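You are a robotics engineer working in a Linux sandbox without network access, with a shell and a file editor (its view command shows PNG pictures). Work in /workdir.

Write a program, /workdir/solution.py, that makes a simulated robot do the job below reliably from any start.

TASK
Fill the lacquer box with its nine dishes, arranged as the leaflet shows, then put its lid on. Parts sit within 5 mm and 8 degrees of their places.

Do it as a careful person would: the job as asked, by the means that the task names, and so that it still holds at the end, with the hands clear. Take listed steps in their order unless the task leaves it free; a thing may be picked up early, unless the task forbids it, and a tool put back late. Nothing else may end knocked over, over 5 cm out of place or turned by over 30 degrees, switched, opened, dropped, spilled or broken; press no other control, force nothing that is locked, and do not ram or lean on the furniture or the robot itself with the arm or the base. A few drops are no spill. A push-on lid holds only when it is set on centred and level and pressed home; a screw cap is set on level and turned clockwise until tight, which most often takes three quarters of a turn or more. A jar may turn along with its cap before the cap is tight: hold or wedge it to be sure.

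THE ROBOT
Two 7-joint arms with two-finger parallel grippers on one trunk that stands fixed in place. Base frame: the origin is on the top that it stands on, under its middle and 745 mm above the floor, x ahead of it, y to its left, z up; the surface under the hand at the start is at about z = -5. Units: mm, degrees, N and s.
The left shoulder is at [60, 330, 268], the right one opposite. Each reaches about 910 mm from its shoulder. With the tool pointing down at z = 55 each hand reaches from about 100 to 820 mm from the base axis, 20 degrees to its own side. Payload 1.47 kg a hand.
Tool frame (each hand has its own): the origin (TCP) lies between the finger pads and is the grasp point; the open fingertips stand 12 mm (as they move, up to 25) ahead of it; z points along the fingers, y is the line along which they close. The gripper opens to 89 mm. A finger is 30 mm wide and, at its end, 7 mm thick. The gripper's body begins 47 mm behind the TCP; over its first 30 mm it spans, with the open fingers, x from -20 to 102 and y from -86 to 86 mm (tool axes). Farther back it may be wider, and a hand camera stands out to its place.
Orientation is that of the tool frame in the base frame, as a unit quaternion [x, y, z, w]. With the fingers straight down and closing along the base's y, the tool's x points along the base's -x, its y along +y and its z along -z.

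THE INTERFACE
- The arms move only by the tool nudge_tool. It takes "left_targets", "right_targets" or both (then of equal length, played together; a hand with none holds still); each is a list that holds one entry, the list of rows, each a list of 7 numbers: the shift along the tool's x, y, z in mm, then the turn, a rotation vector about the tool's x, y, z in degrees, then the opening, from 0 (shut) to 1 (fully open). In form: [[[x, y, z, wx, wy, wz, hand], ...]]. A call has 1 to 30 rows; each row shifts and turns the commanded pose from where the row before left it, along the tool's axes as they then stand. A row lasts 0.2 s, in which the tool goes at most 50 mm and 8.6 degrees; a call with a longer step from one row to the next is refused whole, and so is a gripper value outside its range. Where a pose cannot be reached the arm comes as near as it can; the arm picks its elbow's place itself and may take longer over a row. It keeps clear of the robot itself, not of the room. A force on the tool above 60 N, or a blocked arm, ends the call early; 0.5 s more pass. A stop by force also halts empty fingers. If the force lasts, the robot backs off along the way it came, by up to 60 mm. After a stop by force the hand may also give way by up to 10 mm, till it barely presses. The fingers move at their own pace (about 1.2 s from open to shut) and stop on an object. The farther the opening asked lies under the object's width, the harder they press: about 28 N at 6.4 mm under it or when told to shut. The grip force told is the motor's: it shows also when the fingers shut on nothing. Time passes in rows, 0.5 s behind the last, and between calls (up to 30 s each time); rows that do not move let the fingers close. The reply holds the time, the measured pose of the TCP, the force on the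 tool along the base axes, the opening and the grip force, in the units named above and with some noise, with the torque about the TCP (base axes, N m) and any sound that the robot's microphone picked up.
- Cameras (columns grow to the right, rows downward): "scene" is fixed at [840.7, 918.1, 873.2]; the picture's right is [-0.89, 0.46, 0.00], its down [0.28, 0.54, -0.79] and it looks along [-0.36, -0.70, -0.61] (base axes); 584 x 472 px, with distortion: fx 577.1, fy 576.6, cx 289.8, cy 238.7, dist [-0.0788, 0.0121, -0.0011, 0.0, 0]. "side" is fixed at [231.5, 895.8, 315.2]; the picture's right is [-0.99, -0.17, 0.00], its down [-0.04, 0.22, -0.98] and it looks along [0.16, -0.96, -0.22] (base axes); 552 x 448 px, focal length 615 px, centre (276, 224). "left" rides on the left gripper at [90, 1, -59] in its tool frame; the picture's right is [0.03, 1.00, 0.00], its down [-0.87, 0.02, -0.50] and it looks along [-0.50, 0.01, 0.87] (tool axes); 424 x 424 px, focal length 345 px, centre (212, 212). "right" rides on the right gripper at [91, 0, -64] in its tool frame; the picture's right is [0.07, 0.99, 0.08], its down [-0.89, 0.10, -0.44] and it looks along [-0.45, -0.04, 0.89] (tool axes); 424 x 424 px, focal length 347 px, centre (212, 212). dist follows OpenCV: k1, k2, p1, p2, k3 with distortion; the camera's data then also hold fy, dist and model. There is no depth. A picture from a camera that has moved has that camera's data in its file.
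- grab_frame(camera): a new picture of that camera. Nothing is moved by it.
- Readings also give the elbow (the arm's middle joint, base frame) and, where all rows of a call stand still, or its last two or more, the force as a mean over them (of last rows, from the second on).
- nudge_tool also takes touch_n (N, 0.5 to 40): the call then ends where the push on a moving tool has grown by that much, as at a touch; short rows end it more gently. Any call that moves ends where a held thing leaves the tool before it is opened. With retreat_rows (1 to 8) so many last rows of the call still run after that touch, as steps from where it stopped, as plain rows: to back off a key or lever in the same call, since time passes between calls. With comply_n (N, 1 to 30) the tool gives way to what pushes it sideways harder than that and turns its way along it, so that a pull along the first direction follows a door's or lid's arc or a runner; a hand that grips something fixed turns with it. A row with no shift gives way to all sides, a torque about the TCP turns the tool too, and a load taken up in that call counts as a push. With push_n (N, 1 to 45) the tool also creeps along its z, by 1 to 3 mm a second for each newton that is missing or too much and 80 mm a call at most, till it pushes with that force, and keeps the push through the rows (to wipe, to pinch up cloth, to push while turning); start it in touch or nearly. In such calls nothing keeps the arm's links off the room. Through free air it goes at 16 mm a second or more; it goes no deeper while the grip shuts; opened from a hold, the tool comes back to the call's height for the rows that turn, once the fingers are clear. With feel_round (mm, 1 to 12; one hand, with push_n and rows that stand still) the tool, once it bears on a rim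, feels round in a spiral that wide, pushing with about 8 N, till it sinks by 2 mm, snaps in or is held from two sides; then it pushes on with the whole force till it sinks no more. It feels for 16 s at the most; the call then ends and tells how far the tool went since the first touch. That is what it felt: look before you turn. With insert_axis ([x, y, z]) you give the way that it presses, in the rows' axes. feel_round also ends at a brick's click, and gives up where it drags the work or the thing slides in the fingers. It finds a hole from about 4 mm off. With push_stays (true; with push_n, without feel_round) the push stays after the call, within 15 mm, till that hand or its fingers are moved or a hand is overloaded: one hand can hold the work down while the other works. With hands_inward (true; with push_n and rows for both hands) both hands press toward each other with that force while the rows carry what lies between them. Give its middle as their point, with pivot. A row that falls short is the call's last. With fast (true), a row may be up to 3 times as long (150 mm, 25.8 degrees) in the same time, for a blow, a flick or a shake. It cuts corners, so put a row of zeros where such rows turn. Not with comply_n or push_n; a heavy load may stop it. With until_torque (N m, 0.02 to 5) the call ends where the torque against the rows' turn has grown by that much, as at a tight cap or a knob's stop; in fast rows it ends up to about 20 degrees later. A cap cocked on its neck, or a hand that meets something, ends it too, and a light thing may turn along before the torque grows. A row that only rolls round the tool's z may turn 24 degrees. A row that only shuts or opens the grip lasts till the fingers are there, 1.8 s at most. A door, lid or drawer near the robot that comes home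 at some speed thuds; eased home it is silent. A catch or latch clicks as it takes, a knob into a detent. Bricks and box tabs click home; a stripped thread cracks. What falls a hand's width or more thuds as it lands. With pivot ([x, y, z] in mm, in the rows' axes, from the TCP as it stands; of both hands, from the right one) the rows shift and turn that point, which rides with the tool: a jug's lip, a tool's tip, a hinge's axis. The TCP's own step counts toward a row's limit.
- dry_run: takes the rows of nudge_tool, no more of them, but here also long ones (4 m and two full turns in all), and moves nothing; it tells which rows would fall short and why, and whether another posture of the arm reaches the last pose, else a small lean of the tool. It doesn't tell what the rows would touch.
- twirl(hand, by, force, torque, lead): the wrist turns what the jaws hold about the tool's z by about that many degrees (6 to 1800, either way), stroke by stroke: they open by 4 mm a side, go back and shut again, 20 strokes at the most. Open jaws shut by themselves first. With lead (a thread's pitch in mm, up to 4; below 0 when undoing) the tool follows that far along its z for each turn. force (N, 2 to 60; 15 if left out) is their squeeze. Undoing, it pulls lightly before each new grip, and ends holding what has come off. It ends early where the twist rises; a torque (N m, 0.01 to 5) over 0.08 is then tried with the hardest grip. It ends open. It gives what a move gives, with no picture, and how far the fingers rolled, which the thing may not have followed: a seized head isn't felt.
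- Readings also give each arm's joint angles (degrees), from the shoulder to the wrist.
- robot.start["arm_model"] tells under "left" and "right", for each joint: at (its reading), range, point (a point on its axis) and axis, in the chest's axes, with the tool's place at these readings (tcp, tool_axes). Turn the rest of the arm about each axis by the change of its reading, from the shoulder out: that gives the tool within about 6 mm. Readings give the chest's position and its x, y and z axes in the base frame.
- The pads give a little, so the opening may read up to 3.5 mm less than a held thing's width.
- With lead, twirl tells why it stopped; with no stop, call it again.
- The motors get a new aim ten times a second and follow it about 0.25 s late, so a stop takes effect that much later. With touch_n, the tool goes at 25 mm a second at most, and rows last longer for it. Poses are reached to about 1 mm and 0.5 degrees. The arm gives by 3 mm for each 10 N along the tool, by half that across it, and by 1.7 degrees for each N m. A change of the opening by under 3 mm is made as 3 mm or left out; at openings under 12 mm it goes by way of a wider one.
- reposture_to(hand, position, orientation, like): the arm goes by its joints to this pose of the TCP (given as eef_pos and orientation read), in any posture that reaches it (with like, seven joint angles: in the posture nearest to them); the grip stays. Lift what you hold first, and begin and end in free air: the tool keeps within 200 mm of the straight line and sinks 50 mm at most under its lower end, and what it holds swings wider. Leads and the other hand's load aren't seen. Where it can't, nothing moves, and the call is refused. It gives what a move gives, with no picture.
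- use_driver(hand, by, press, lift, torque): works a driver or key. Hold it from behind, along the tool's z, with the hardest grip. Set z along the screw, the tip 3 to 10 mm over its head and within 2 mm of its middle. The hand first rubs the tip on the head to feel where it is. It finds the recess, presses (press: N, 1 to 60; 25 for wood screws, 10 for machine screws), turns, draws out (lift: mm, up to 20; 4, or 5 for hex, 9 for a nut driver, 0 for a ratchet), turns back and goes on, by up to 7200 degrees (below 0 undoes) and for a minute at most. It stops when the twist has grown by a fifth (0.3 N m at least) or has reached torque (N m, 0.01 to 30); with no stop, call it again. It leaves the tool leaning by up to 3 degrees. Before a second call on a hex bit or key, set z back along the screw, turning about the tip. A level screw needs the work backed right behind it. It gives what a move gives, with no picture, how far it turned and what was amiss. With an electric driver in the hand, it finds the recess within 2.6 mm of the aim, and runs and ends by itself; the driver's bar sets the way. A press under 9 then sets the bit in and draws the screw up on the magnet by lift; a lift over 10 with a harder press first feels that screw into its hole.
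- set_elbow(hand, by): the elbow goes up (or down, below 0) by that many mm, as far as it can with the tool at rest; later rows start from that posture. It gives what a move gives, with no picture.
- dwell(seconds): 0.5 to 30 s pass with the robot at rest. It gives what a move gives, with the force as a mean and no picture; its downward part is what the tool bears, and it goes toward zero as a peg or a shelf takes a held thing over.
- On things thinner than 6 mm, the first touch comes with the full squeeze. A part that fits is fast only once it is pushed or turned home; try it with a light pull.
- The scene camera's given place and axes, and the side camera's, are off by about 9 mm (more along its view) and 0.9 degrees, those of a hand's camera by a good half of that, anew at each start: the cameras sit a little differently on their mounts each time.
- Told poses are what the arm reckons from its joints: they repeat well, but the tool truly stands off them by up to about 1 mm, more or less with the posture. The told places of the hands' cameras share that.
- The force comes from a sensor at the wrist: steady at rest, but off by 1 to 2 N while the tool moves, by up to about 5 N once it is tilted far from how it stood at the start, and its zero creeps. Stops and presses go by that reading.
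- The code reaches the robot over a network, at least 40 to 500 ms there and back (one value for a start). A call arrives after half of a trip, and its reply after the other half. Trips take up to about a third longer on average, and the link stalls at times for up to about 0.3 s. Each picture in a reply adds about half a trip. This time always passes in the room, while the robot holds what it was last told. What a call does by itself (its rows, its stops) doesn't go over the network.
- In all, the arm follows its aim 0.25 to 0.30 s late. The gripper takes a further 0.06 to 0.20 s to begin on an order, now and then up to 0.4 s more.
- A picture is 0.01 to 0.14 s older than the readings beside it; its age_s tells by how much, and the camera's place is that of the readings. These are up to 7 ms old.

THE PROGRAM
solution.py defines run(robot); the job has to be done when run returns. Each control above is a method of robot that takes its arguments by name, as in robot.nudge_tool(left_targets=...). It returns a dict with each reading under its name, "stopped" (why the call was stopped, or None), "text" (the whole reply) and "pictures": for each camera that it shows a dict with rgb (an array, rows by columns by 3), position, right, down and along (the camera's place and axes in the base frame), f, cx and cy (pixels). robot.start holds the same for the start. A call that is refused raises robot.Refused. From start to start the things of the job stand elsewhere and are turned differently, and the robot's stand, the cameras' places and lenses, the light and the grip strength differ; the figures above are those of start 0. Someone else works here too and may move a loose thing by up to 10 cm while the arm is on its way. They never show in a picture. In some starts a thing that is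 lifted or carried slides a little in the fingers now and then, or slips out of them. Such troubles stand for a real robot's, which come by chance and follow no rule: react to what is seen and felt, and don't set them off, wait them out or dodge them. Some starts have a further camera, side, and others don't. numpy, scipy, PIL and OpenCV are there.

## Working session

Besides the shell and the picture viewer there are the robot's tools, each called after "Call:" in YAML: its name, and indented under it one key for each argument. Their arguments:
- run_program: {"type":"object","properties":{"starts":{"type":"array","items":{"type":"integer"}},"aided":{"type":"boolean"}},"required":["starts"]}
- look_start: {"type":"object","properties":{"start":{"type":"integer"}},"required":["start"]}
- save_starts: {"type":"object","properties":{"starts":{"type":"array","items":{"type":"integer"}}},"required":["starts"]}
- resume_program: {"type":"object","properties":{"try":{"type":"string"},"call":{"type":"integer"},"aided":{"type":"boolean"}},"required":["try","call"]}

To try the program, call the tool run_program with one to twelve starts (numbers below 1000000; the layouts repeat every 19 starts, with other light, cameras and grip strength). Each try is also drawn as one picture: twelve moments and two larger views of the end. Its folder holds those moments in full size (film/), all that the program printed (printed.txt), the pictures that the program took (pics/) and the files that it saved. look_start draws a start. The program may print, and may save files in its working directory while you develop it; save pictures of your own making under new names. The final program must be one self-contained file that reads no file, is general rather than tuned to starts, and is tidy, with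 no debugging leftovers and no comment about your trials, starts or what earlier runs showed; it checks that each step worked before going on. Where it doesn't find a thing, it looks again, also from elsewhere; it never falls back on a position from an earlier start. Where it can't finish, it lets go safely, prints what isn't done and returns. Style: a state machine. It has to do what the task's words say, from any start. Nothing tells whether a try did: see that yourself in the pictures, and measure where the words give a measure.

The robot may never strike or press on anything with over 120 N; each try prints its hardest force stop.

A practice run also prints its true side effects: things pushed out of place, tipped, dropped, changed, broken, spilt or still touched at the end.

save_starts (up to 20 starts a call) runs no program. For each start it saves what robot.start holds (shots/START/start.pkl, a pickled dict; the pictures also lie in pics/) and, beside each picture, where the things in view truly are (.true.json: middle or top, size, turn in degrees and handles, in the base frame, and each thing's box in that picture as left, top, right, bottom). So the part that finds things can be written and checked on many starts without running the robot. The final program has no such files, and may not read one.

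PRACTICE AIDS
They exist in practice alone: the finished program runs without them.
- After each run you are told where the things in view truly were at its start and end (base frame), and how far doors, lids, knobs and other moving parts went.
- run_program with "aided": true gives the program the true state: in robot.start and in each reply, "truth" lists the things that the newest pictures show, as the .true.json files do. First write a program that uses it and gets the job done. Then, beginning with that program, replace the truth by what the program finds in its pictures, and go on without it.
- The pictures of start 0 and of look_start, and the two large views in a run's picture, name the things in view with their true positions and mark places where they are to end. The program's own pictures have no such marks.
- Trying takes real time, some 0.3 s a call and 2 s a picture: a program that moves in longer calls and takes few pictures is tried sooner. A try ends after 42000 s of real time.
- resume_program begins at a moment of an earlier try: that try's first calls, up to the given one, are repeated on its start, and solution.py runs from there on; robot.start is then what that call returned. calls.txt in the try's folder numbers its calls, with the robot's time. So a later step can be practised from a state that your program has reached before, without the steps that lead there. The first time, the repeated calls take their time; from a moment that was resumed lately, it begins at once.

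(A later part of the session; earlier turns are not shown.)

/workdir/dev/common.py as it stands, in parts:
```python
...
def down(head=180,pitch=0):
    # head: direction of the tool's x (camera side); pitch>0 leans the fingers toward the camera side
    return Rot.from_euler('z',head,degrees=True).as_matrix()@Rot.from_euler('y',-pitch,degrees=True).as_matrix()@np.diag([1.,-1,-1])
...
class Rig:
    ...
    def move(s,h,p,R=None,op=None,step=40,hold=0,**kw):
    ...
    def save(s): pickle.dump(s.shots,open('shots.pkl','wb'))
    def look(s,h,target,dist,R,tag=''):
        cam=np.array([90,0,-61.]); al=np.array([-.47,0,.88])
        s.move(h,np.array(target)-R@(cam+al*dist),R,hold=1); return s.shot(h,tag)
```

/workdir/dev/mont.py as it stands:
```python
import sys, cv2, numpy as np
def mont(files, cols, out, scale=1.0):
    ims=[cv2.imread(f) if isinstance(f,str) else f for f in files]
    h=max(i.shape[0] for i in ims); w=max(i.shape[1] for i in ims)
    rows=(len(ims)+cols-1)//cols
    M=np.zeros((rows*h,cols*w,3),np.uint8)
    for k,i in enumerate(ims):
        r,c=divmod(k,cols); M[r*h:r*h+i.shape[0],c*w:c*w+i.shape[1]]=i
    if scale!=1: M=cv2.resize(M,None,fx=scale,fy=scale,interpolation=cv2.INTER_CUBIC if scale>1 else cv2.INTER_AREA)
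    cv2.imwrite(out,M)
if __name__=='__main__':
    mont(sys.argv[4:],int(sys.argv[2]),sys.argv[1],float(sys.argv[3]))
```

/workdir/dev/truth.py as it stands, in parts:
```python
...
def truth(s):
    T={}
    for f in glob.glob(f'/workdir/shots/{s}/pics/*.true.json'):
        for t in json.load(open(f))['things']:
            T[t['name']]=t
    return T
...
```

View /workdir/view/a.png

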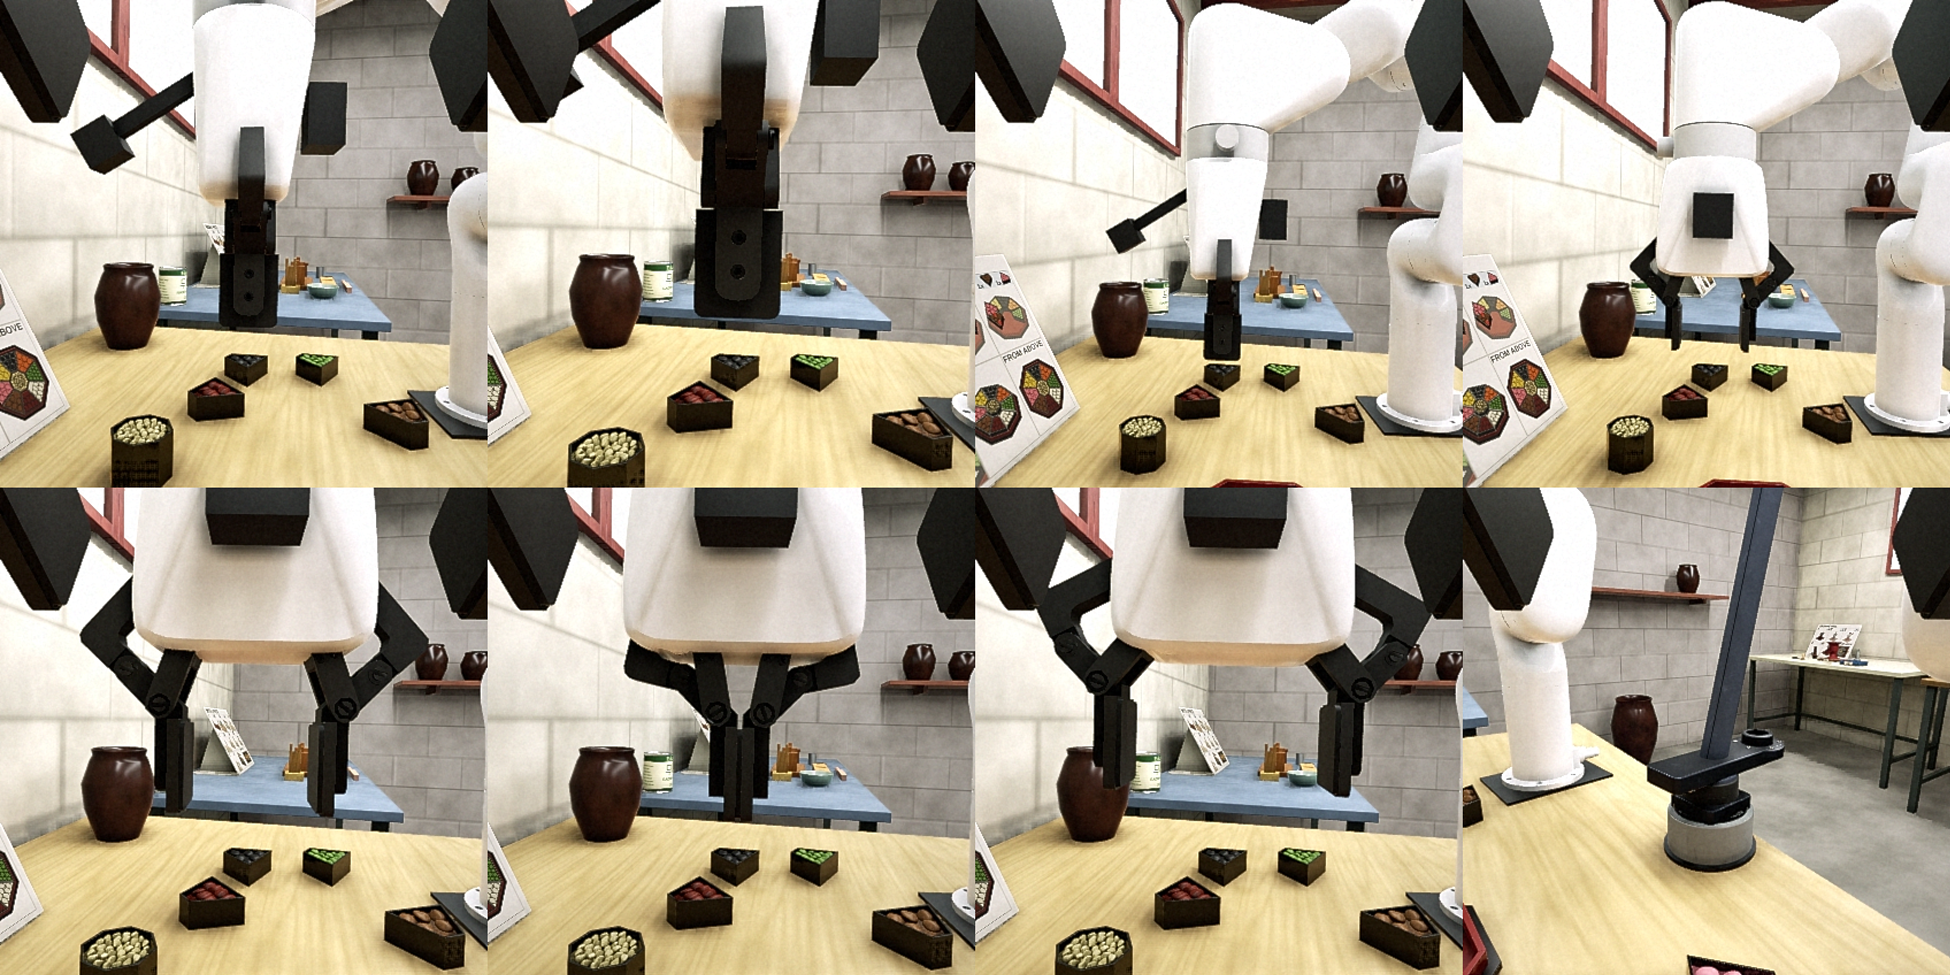

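```bash
cd /workdir; cat dev/common.py > solution.py; cat >> solution.py <<'E'
def run(robot):
    g=Rig(robot)
    h='right'
    g.move('left',[380,400,300])
    g.move(h,[350,-150,280])
    for head,pitch,d in [(170,0,250),(120,28,240),(75,-15,260),(30,28,240),(-15,0,170),(-60,-20,260),(-100,0,170),(-120,28,330)]:
        g.look(h,[337,-26,5],d,down(head,pitch),'base')
    for head,pitch,d in [(-150,0,150),(-90,-15,160),(-30,28,140),(30,0,140),(90,-15,160),(150,28,200)]:
        g.look(h,[424,-316,20],d,down(head,pitch),'dish')
    for head,pitch,d in [(170,-15,170),(110,0,150),(50,28,150),(-60,0,150),(-120,-15,170)]:
        g.look(h,[478,-182,30],d,down(head,pitch),'cup')
    g.move(h,[350,-350,280],down(0))
    h='left'
    for head,pitch,d in [(-160,-25,290),(-100,0,250),(-45,28,240),(10,0,250),(80,-25,290),(140,-20,180),(160,28,150)]:
        g.look(h,[546,302,45],d,down(head,pitch),'lid')
    g.move(h,[400,200,280],down(100))
    for head,pitch,d in [(100,-20,260),(45,0,250),(0,28,240),(-45,0,170),(-90,0,250),(-135,28,240),(-180,0,250)]:
        g.look(h,[337,-26,5],d,down(head,pitch),'base')
    g.move(h,[337,-26,60],down(-45),op=.63,hold=4)
    g.move(h,[337,-26,0],down(-45),step=1,touch_n=2)
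    g.move(h,[337,-26,160],down(-45))
    g.save()
E
```

```text
(no output)
```

Call:
run_program:
  starts: [0]

```text
start 0: the program ran to its end; ended at 152 s after 76 calls; force stops 0; side effects: none; picture: runs/004_start0/film.png
truly, at the start (base frame, mm): lacquer box base middle [337.0, -26.0, 5.0], turned 89.0 degrees; jujube dish middle [424.0, -316.0, 11.0], turned -143.0 degrees; rice puff dish middle [287.0, 300.0, 11.0], turned 54.0 degrees; ginkgo nut dish middle [268.0, -454.0, 11.0], turned 146.0 degrees; dried apricot dish middle [533.0, 83.0, 11.0], turned -8.0 degrees; black sesame sweet dish middle [385.0, -445.0, 11.0], turned 151.0 degrees; pine pollen sweet dish middle [377.0, 123.0, 11.0], turned 71.0 degrees; berry sweet dish middle [144.0, 171.0, 11.0], turned -34.0 degrees; walnut dish middle [197.0, -267.0, 11.0], turned -73.0 degrees; pine nut cup middle [478.0, -182.0, 18.0], turned -113.0 degrees; lacquer box lid middle [546.0, 302.0, 34.0], turned -16.0 degrees; lacquer box leaflet middle [721.0, -132.0, 118.0], turned -98.0 degrees
truly, at the end (base frame, mm): lacquer box base middle [337.0, -26.0, 5.0], turned 89.0 degrees; jujube dish middle [424.0, -316.0, 11.0], turned -143.0 degrees; rice puff dish middle [287.0, 300.0, 11.0], turned 54.0 degrees; ginkgo nut dish middle [268.0, -454.0, 11.0], turned 146.0 degrees; dried apricot dish middle [533.0, 83.0, 11.0], turned -8.0 degrees; black sesame sweet dish middle [385.0, -445.0, 11.0], turned 151.0 degrees; pine pollen sweet dish middle [377.0, 123.0, 11.0], turned 71.0 degrees; berry sweet dish middle [144.0, 171.0, 11.0], turned -34.0 degrees; walnut dish middle [197.0, -267.0, 11.0], turned -73.0 degrees; pine nut cup middle [478.0, -182.0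, 18.0], turned -113.0 degrees; lacquer box lid middle [606.0, 279.0, 34.0], turned -17.0 degrees; lacquer box leaflet middle [721.0, -132.0, 118.0], turned -98.0 degrees; shed crock middle [620.0, -607.0, 77.0], turned -99.0 degrees
1 [14, 4, -8, 116, 1, 59, -94]
move left [510.4 337.6 188.3] err [-0.1 -0.   0.2] [ 0.29  0.2  -0.03] None t 98.2 F [-0.4, 0.2, 0.3] gap 88.8 0.0 [7, -10, -15, 141, 33, 36, -77]
move left [573.1 306.8 204. ] err [-0.5  0.2 -0.2] [-0.11 -0.01 -0.02] None t 101.4 F [-0.2, 0.1, 0.0] gap 88.8 0.0 [4, 9, -1, 109, 0, 61, 12]
move left [567.5 424.2 201.4] err [-0.1 -0.2  1. ] [0.01 0.03 0.02] None t 105.1 F [-0.6, -0.1, -0.1] gap 88.8 0.0 [-9, 19, -12, 96, 25, 79, 50]
move left [524.4 320.2 138.4] err [ 0.6 -0.6 -0.3] [-0.3  -0.24  0.06] None t 108.2 F [-0.4, 0.2, 0.1] gap 88.8 0.1 [5, -1, -7, 139, 28, 29, 115]
move left [593.5 284.7  98.5] err [-0.3  1.2 -1. ] [ 0.48  0.24 -0.16] None t 111.3 F [-0.3, -0.5, -0.2] gap 88.8 0.0 [13, 44, -8, 73, -1, 89, 166]
move left [400. 200. 280.] err [-1.  -0.1  0.2] [-0.22 -0.26  0.14] None t 114.5 F [-0.4, 0.0, 0.2] gap 88.8 0.0 [23, -22, -2, 130, 0, 71, 121]
move left [321.8  60.3 151.7] err [ 0.6 -0.2 -0.3] [-0.05  0.18 -0.06] None t 116.8 F [-0.4, 0.3, -0.1] gap 88.8 0.1 [37, -20, 4, 156, 27, 31, 120]
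move left [356.4  -6.6 164. ] err [-0.2 -0.4  0. ] [ 0.19 -0.17 -0.08] None t 120.0 F [-0.1, 0.3, -0.2] gap 88.8 0.1 [39, 0, 8, 127, 0, 52, 93]
move left [286.6 -26.  148.3] err [0.1 0.5 0.5] [-0.19  0.09 -0.17] None t 123.0 F [0.0, 0.3, 0.5] gap 88.8 0.1 [46, -8, 19, 144, -38, 37, 95]
move left [329.9 -18.9  93.6] err [ 0.5  0.5 -0.5] [ 0.11 -0.04  0.33] None t 126.0 F [-0.1, -0.1, 0.1] gap 88.8 0.2 [46, 6, 6, 133, -1, 40, 8]
move left [337.  -53.5 164. ] err [-0.6  0.   0.2] [ 0.    0.   -0.16] None t 128.8 F [-0.1, 0.1, 0.0] gap 88.8 0.0 [44, 4, 10, 122, -1, 52, -35]
move left [372.6   9.6 148.3] err [-0.2  0.2 -0.3] [-0.18  0.15  0.25] None t 131.8 F [-0.5, -0.3, -0.2] gap 88.8 0.0 [31, 5, 2, 125, 32, 58, -120]
move left [309.5 -26.  164. ] err [-0.1  0.4  0. ] [-0.11 -0.23 -0.23] None t 134.8 F [-0.1, -0.1, 0.1] gap 88.8 0.0 [42, -2, 12, 130, 0, 51, -125]
move left [337. -26.  60.] err [-0.1 -0.7  0.3] [ 0.28  0.38 -0.03] None t 140.4 F [-0.1, -0.1, 0.0] gap 55.9 0.0 [52, 12, 0, 131, 0, 35, 6]
move left [337. -26.   0.] err [-0.5  0.5 24.9] [-0.04 -0.11 -0.03] stopped in row 7 (left hand): the force on the tool changed by as much as was asked; the commanded pose now lies on the row's line, as far along as the tool got t 149.7 F [0.1, 0.1, 0.3] gap 55.9 0.0 [52, 17, 0, 133, 0, 29, 7]
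move left [337. -26. 160.] err [ 0.2  0.3 -0.4] [-0.04 -0.11 -0.03] None t 151.3 F [-0.2, 0.1, 0.0] gap 55.9 0.0 [51, 1, 0, 127, 0, 51, 7]
```

```bash
cd /workdir; python3 -c "
import pickle,cv2,sys
sys.path.insert(0,'dev')
from mont import mont
S=pickle.load(open('runs/004_start0/shots.pkl','rb'))
I=[s['rgb'][::-1,::-1,::-1].copy() for s in S]
mont([I[k] for k in (2,4,5,6,9,10,12,14,19,24,26,29)],4,'view/a.png',1.15)
"
```

```text
(no output)
```

View /workdir/view/a.png

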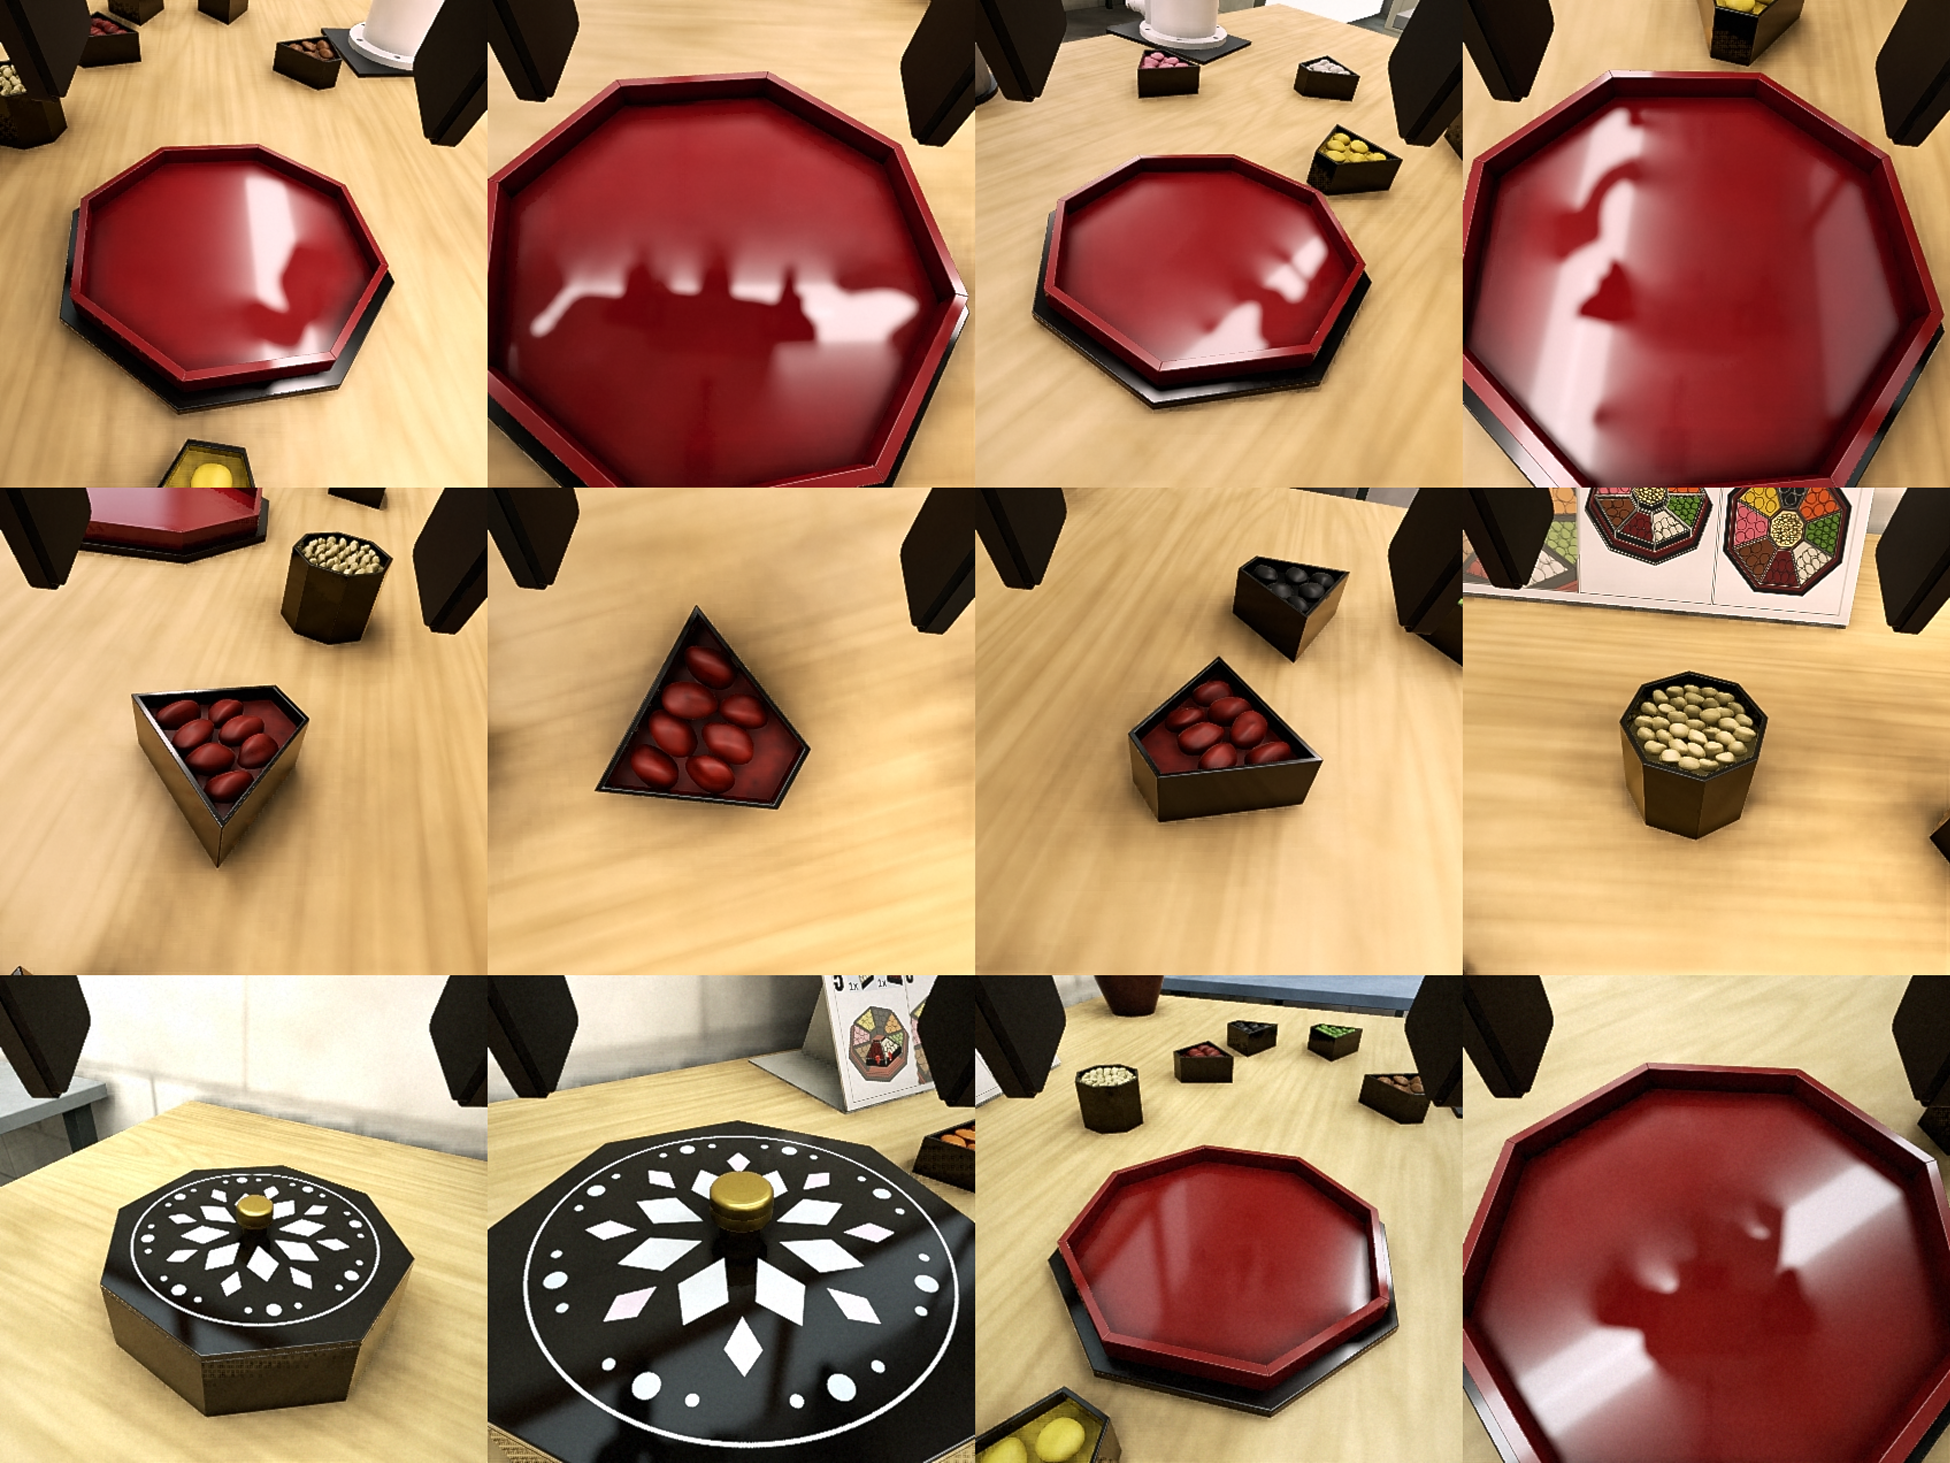

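```bash
cd /workdir; cat > dev/geom.py <<'E'
import pickle,cv2,sys,numpy as np
from scipy.optimize import least_squares
from scipy.spatial.transform import Rotation as Rot
from scipy.ndimage import map_coordinates
sys.path.insert(0,'dev')
from mont import mont
S=pickle.load(open('runs/004_start0/shots.pkl','rb'))
T8=np.tan(np.pi/8)
def octa(a): 
    t=np.radians(22.5+45*np.arange(8)); return np.c_[np.cos(t),np.sin(t)]*a/np.cos(np.pi/8)
def trap(L,W,ins=0):
    x0,x1=-L/2+ins,L/2-ins; w=lambda x: W/2-(L/2-x)*T8-ins/np.cos(np.pi/8)
    return np.array([[x1,-w(x1)],[x1,w(x1)],[x0,w(x0)],[x0,-w(x0)]])
def ring(poly,z,kind,n=12):
    A=poly;B=np.roll(poly,-1,0); t=np.linspace(.1,.9,n)
    P=(A[:,None]+(B-A)[:,None]*t[None,:,None]).reshape(-1,2); T=np.repeat((B-A)/np.linalg.norm(B-A,axis=1)[:,None],n,0)
    return np.c_[P,np.full(len(P),z)],np.c_[T,np.zeros(len(P))],[kind]*len(P)
def circ(r,z,kind,n=40):
    t=np.linspace(0,2*np.pi,n,endpoint=False)
    return np.c_[r*np.cos(t),r*np.sin(t),np.full(n,z)],np.c_[-np.sin(t),np.cos(t),0*t],[kind]*n
par=dict(z=-4.7,bx=337,by=-26,bw=89,af=100.5,hf=5,ao=92,ai=87,hr=20.3,dx=424,dy=-316,dw=-143,L=56.4,W=70,H=31,wall=2,cx=478,cy=-182,cw=-113,ca=28,ch=45.4,cwall=2,lx=546,ly=302,lw=-16,la=98,lh=54,kr=10.5,kh=78,bias=0)
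for c in 'lr':
    for k in range(7): par[c+'c'+str(k)]=0
def model(p,tag):
    if tag=='base': E=[ring(octa(p['af']),p['hf'],'foottop'),ring(octa(p['af']),0,'bottom'),ring(octa(p['ao']),p['hr'],'top'),ring(octa(p['ai']),p['hr'],'in')];x,y,w=p['bx'],p['by'],p['bw']
    if tag=='dish': E=[ring(trap(p['L'],p['W']),p['H'],'top'),ring(trap(p['L'],p['W']),0,'bottom'),ring(trap(p['L'],p['W'],p['wall']),p['H'],'in')];x,y,w=p['dx'],p['dy'],p['dw']
    if tag=='cup': E=[ring(octa(p['ca']),p['ch'],'top',6),ring(octa(p['ca']),0,'bottom',6),ring(octa(p['ca']-p['cwall']),p['ch'],'in',6)];x,y,w=p['cx'],p['cy'],p['cw']
    if tag=='lid': E=[ring(octa(p['la']),p['lh'],'top'),ring(octa(p['la']),0,'bottom'),circ(p['kr'],p['kh'],'knob')];x,y,w=p['lx'],p['ly'],p['lw']
    R=Rot.from_euler('z',w,degrees=True).as_matrix()
    return np.vstack([e[0] for e in E])@R.T+[x,y,p['z']],np.vstack([e[1] for e in E])@R.T,np.array(sum([e[2] for e in E],[]))
def proj(p,s,P):
    c=s['cam'][0]; d=np.array([p[c+'c'+str(k)] for k in range(7)])
    R=np.array([s['right'],s['down'],s['along']])
    Q=((P-s['position'])@R.T-d[:3])@Rot.from_rotvec(d[3:6],degrees=True).as_matrix()
    return Q[:,:2]/Q[:,2:]*(s['f']+d[6])+[s['cx']-.5,s['cy']-.5]
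V=[s for i,s in enumerate(S) if i!=25]
def visible(p,s):
    P,T,K=model(p,s['tag']); N=np.c_[T[:,1],-T[:,0],T[:,2]]; D=s['position']-P; D/=np.linalg.norm(D,axis=1)[:,None]
    front=(N*D).sum(1); ok=np.ones(len(P),bool); ok[(K=='bottom')&(front<.2)]=False; ok[(K=='knob')&(front>0)]=False
    if s['tag']=='base':
        X=P+D*((p['hr']+p['z']-P[:,2])/D[:,2])[:,None]-[p['bx'],p['by'],0]; a=np.radians(p['bw']+45*np.arange(8))
        ok[(K=='foottop')&((X[:,:2]@np.array([np.cos(a),np.sin(a)])).max(1)<p['ao']+2)]=False
    uv=proj(p,s,P); ok&=(uv>6).all(1)&(uv<418).all(1)&~((uv[:,1]>290)&((uv[:,0]<75)|(uv[:,0]>340)))
    n=proj(p,s,P+T)-uv; n=np.c_[-n[:,1],n[:,0]]; n/=np.linalg.norm(n,axis=1)[:,None]
    sil=(K=='bottom')|((K=='top')&(front<(-.45 if s['tag']=='base' else 0)))|((K=='foottop')&(front<0))
    return uv,n,ok,sil,K
names=list(par)
for it,(w,silonly) in enumerate([(14,1),(10,1),(6,1),(4,1),(3,0),(2.5,0),(2,0),(1.5,0),(1.5,0)]):
    obs=[]
    for s in V:
        uv,n,ok,sil,K=visible(par,s)
        if silonly: ok&=sil
        im=cv2.GaussianBlur(s['rgb'].astype(np.float32),(0,0),.6)
        t=np.arange(-w-.5,w+.51,.125); X=uv[:,None]+n[:,None]*t[None,:,None]
        pr=np.stack([map_coordinates(im[...,c],[X[...,1],X[...,0]],order=3,mode='nearest') for c in range(3)],-1)
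        g=pr[:,8:]-pr[:,:-8]; m=g[...,1] if silonly else np.linalg.norm(g,axis=2)
        k=m.argmax(1); ok&=(k>0)&(k<m.shape[1]-1)&(m.max(1)>8)
        obs.append((s,ok,uv+n*t[4:-4][k][:,None],n,K,sil))
    free=[k for k in names if k not in('lc6','rc6','bias') and (not silonly or k[:2] in('lc','rc') or k in('z','bx','by','bw','dx','dy','dw','cx','cy','cw','lx','ly','lw','lh','ao'))]
    if it>=7: free=names
    def res(x,split=False):
        p=dict(par); p.update(zip(free,x))
        r=[(((proj(p,s,model(p,s['tag'])[0])-q)*n).sum(1)+p['bias']*sil)[ok] for s,ok,q,n,K,sil in obs]
        return r if split else np.concatenate(r)
    r=least_squares(res,[par[k] for k in free],loss='cauchy',f_scale=max(.3,w/6),max_nfev=12)
    par.update(zip(free,r.x)); print(w,np.median(abs(r.fun)))
print({k:round(float(v),2) for k,v in par.items()})
print([round(float(np.median(abs(e))),2) for e in res(r.x,True)])
ims=[]
for s in V:
    im=cv2.resize(s['rgb'][...,::-1],None,fx=2,fy=2,interpolation=cv2.INTER_CUBIC); uv,n,ok,sil,K=visible(par,s)
    for q in uv[ok]: cv2.circle(im,tuple(((q*2+.5)*16).astype(int)),16,(0,255,0),-1,cv2.LINE_AA,4)
    ims.append(im[100:-100,60:-60])
mont([ims[k] for k in (2,12,14,19)],2,'view/a.png')
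E
time python3 dev/geom.py
```

```text
14 0.6248219908005994
10 0.30750119129891973
6 0.2904193414435914
4 0.26660244126388954
3 0.26637597303164073
2.5 0.2508706900263875
2 0.24756584329394465
1.5 0.2333653707354258
1.5 0.24423151753399344
{'z': -4.69, 'bx': 336.87, 'by': -26.46, 'bw': 88.64, 'af': 100.12, 'hf': 7.08, 'ao': 92.36, 'ai': 87.5, 'hr': 20.42, 'dx': 424.21, 'dy': -315.84, 'dw': -143.09, 'L': 56.17, 'W': 69.96, 'H': 30.88, 'wall': 1.83, 'cx': 477.98, 'cy': -181.54, 'cw': -112.96, 'ca': 27.96, 'ch': 45.33, 'cwall': 2.17, 'lx': 545.77, 'ly': 302.06, 'lw': -16.15, 'la': 97.77, 'lh': 54.96, 'kr': 12.07, 'kh': 77.51, 'bias': -0.09, 'lc0': 1.23, 'lc1': 3.92, 'lc2': 7.12, 'lc3': -0.11, 'lc4': -0.08, 'lc5': -0.09, 'lc6': -0.08, 'rc0': 1.38, 'rc1': 3.64, 'rc2': 3.53, 'rc3': -0.64, 'rc4': 0.24, 'rc5': -0.16, 'rc6': -1.58}
[0.14, 0.22, 0.48, 0.35, 0.26, 0.22, 0.24, 0.25, 0.38, 0.25, 0.47, 0.53, 0.26, 0.73, 0.26, 0.24, 0.46, 0.5, 0.21, 0.23, 0.19, 0.19, 0.26, 0.22, 0.15, 0.15, 0.13, 0.23, 0.26, 0.26, 0.13, 0.23]
real	0m33.165s
user	0m39.366s
sys	0m0.345s
```

View /workdir/view/a.png

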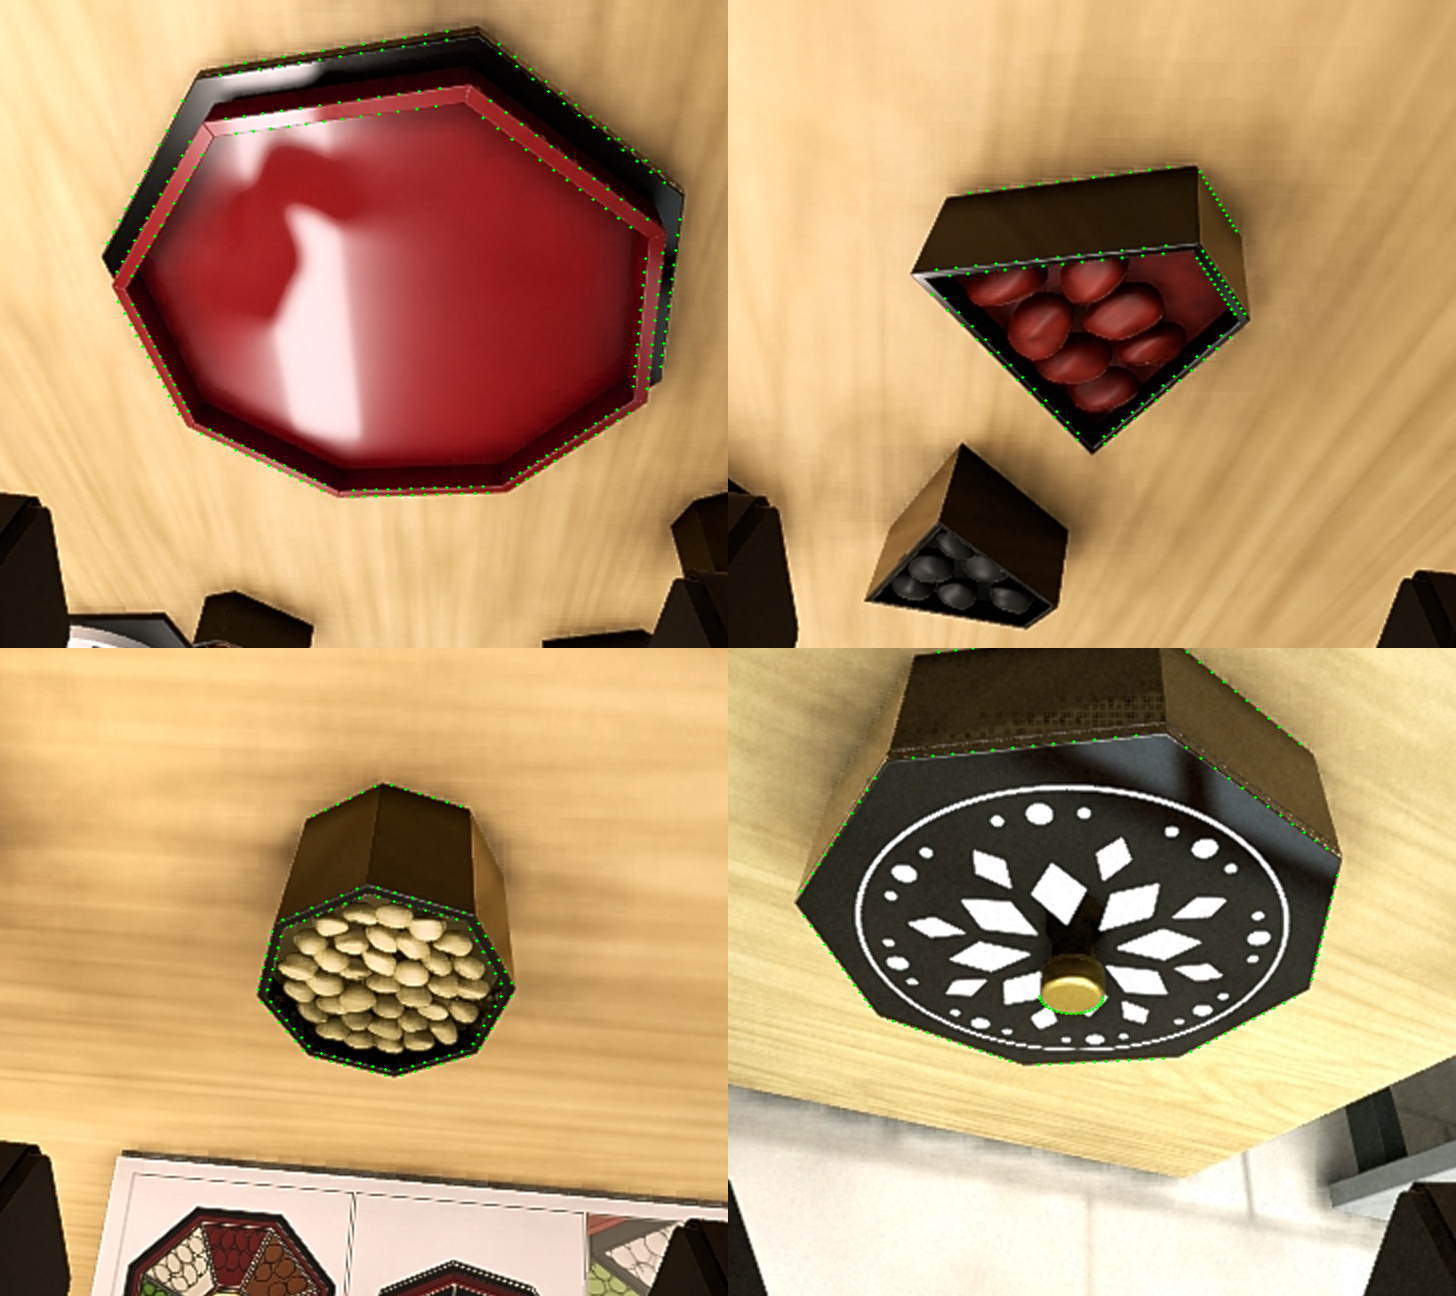

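```bash
cd /workdir; cat > dev/reach.py <<'E'
import sys; sys.path.insert(0,'dev')
from truth import truth
import numpy as np
for s in range(19):
    T=truth(s); out=[]
    L=T['lacquer box leaflet']; a=np.radians(L['yaw']); u=np.array([np.cos(a),np.sin(a)]); v=np.array([-u[1],u[0]])
    for n,t in T.items():
        if 'leaf' in n or 'crock' in n: continue
        c=np.array(t['centre'][:2]); dl=np.hypot(*(c-[60,330])); dr=np.hypot(*(c-[60,-330])); dp=np.hypot(*c)
        d=c-L['centre'][:2]; dleaf=np.hypot(max(0,abs(d@u)-L['size'][0]/2),max(0,abs(d@v)-L['size'][1]/2))
        near=min((np.hypot(*(c-o['centre'][:2]))-(o['size'][0]/2 if 'box' in m or 'crock' in m else 35),m) for m,o in T.items() if m!=n and 'leaf' not in m)
        f=[]
        if not(250<dl<660 or 250<dr<660): f.append(f'REACH l{dl:.0f} r{dr:.0f}')
        if dp<160: f.append(f'pole {dp:.0f}')
        if dleaf<(110 if 'box' not in n else 200): f.append(f'leaf {dleaf:.0f}')
        if near[0]<62: f.append(f'near {near[0]:.0f}')
        if min(dl,dr)<200: f.append(f'foot {min(dl,dr):.0f}')
        if f: out.append(f"{n.split()[-1] if 'box' in n else n.split()[0]} {c.astype(int)} {t['yaw']:.0f}: "+' '.join(f))
    print(s,'; '.join(out), T.get('shed crock',{}).get('centre',''),T.get('shed crock',{}).get('size',''))
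E
python3 dev/reach.py
cat > dev/leaf.py <<'E'
import sys; sys.path.insert(0,'dev')
from truth import truth
from mont import mont
import numpy as np,pickle,cv2
ims=[]
for s in range(20):
    L=truth(s)['lacquer box leaflet']; a=np.radians(L['yaw']); u=np.array([np.cos(a),np.sin(a),0]); v=np.array([-u[1],u[0],0])
    w,d,h=L['size']; o=np.array(L['centre'])-v*d/2-[0,0,h/2]; up=v*h*np.tan(np.radians(30))+[0,0,h]
    U,Vv=np.meshgrid(np.linspace(-.55,.55,420),np.linspace(1.05,-.05,300)); P=o+U[...,None]*u*w+Vv[...,None]*up
    st=pickle.load(open(f'shots/{s}/start.pkl','rb')); best=None
    for c in('scene','side'):
        p=st['pictures'][c]; Q=(P-p['position'])@np.array([p['right'],p['down'],p['along']]).T; x=Q[...,:2]/Q[...,2:]
        if 'dist' in p: r2=(x**2).sum(-1,keepdims=True); x=x*(1+p['dist'][0]*r2+p['dist'][1]*r2**2)
        uv=(x*p['f']+[p['cx'],p['cy']]).astype(np.float32); im=cv2.remap(p['rgb'],uv,None,cv2.INTER_CUBIC)
        area=cv2.contourArea(uv[[0,0,-1,-1],[0,-1,-1,0]])*(im.sum(2)>0).mean()**3
        if best is None or area>best[0]: best=(area,im[...,::-1].copy())
    ims.append(best[1])
    print(s,[(c,'dist' in p) for c,p in st['pictures'].items() if 'dist' in p],end=' ')
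mont(ims,4,'view/a.png')
E
python3 dev/leaf.py
```

```text
0 rice [287 300] 54: REACH l229 r670; ginkgo [ 268 -454] 146: REACH l811 r242; pine [377 123] 71: near 54; berry [144 171] -34: foot 180; walnut [ 197 -267] -73: foot 151  
1 base [412  49] -106: leaf 145; rice [ 385 -204] 1: leaf 102; black [280 397] -177: REACH l230 r760; pine [ 200 -220] 40: foot 178; walnut [201 513] -27: REACH l231 r855; pine [120 -37] 152: pole 126  
2 base [312 219] 102: leaf 125; dried [120  66] 33: pole 137; black [-13 483] -111: REACH l170 r816 foot 170; pine [114 210] -129: foot 132; walnut [187 392] -71: REACH l141 r733 foot 141; pine [346 449] -6: leaf 63 [666.0, -263.0, 72.0] [138.0, 131.0, 157.0]
3 base [349 -18] -76: leaf 175; rice [114  64] -33: pole 131; ginkgo [360 139] 76: near 57; berry [ 81 198] 121: foot 134; pine [ 291 -401] -65: REACH l767 r242; lid [385 420] 36: leaf 195 [701.0, -417.0, 74.0] [143.0, 136.0, 158.0]
4 base [417 -75] -95: leaf 156; jujube [ 231 -283] -107: foot 177; black [505 136] 67: leaf 91  
5 base [ 468 -101] -88: leaf 170; jujube [ 620 -253] -129: leaf 59; berry [251 275] -59: foot 199; pine [ 205 -423] -66: REACH l767 r172 foot 172  
6 rice [259 328] 111: REACH l199 r687 foot 199; dried [ 258 -353] 105: REACH l711 r199 foot 199; berry [526 139] 165: leaf 109  
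7 base [343  59] -95: leaf 200; jujube [144 166] 18: foot 184; rice [ 42 143] 60: pole 149 foot 188; ginkgo [  77 -210] 156: near 56 foot 121; berry [ 164 -183] -33: near 56 foot 180  
8 base [362 -60] -63: leaf 177; jujube [ 25 212] 80: foot 123; ginkgo [141  68] -105: pole 157; dried [114 -74] 30: pole 136; berry [ 298 -350] -1: REACH l720 r239; lid [293 357] 176: REACH l235 r725 leaf 193  
9 rice [ 217 -335] 32: REACH l683 r157 foot 157; dried [270 299] 136: REACH l212 r663; walnut [ 515 -267] 160: leaf 95  
10 jujube [434 -80] -7: near 58; ginkgo [508 153] -17: leaf 109; black [385 289] -59: near 61; berry [ 465 -236] -58: leaf 71; walnut [367 153] 22: near 44; pine [368 383] -62: near 61; lid [587 372] 146: leaf 179  
11 rice [ 595 -319] -156: leaf 80 near 62; ginkgo [ 199 -404] -34: REACH l747 r157 foot 157; dried [153 109] 19: near 50; black [ 585 -223] -146: leaf 70 near 62; pine [146 194] 66: near 50 foot 161; berry [540  45] -111: leaf 71  
12 base [469 -79] -171: leaf 173; dried [ 625 -283] -162: leaf 75; black [533 123] 114: leaf 62; pine [ 259 -362] -126: REACH l720 r202; lid [514 292] -120: leaf 191  
13 black [558 146] -161: leaf 62; walnut [428 131] 14: near 52; lid [506 326] 28: leaf 188 [693.0, -557.0, 75.0] [147.0, 140.0, 156.0]
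14 rice [518  83] 116: leaf 91; black [217 215] 143: foot 195; pine [503 -69] 88: leaf 79; walnut [ 292 -398] -22: REACH l764 r242; lid [692 295] -24: leaf 169  
15 rice [390 -50] -33: leaf 73; ginkgo [133  87] 19: pole 159 near 55; black [ 166 -177] 104: foot 186; pine [ 78 158] 87: near 55 foot 173; lid [725 183] 41: REACH l681 r840  
16 base [400 -18] 23: leaf 180; rice [ 234 -358] 95: REACH l710 r176 foot 176; black [292 366] -82: REACH l235 r734; pine [222 252] 145: foot 180  
17 base [464  84] 49: leaf 144; jujube [128 -38] 131: pole 134; ginkgo [493 -81] -38: leaf 84; berry [259 338] -170: REACH l199 r697 foot 199 [594.0, -417.0, 72.0] [135.0, 128.0, 160.0]
18 base [ 431 -124] 107: leaf 160; jujube [ 430 -284] -109: near 49; rice [ 197 -450] 8: REACH l792 r182 foot 182; ginkgo [505  38] -20: leaf 84; pine [ 513 -272] -35: leaf 86 near 49; walnut [299 312] 136: REACH l240 r685 [678.0, -647.0, 76.0] [132.0, 126.0, 153.0]
0 [('scene', True)] 1 [('scene', True)] 2 [('scene', True)] 3 [('scene', True)] 4 [('scene', True)] 5 [('scene', True)] 6 [('scene', True)] 7 [('scene', True)] 8 [('scene', True)] 9 [('scene', True)] 10 [('scene', True)] 11 [('scene', True)] 12 [('scene', True)] 13 [('scene', True)] 14 [('scene', True)] 15 [('scene', True)] 16 [('scene', True)] 17 [('scene', True)] 18 [('scene', True)] 19 [('scene', True)] 
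```

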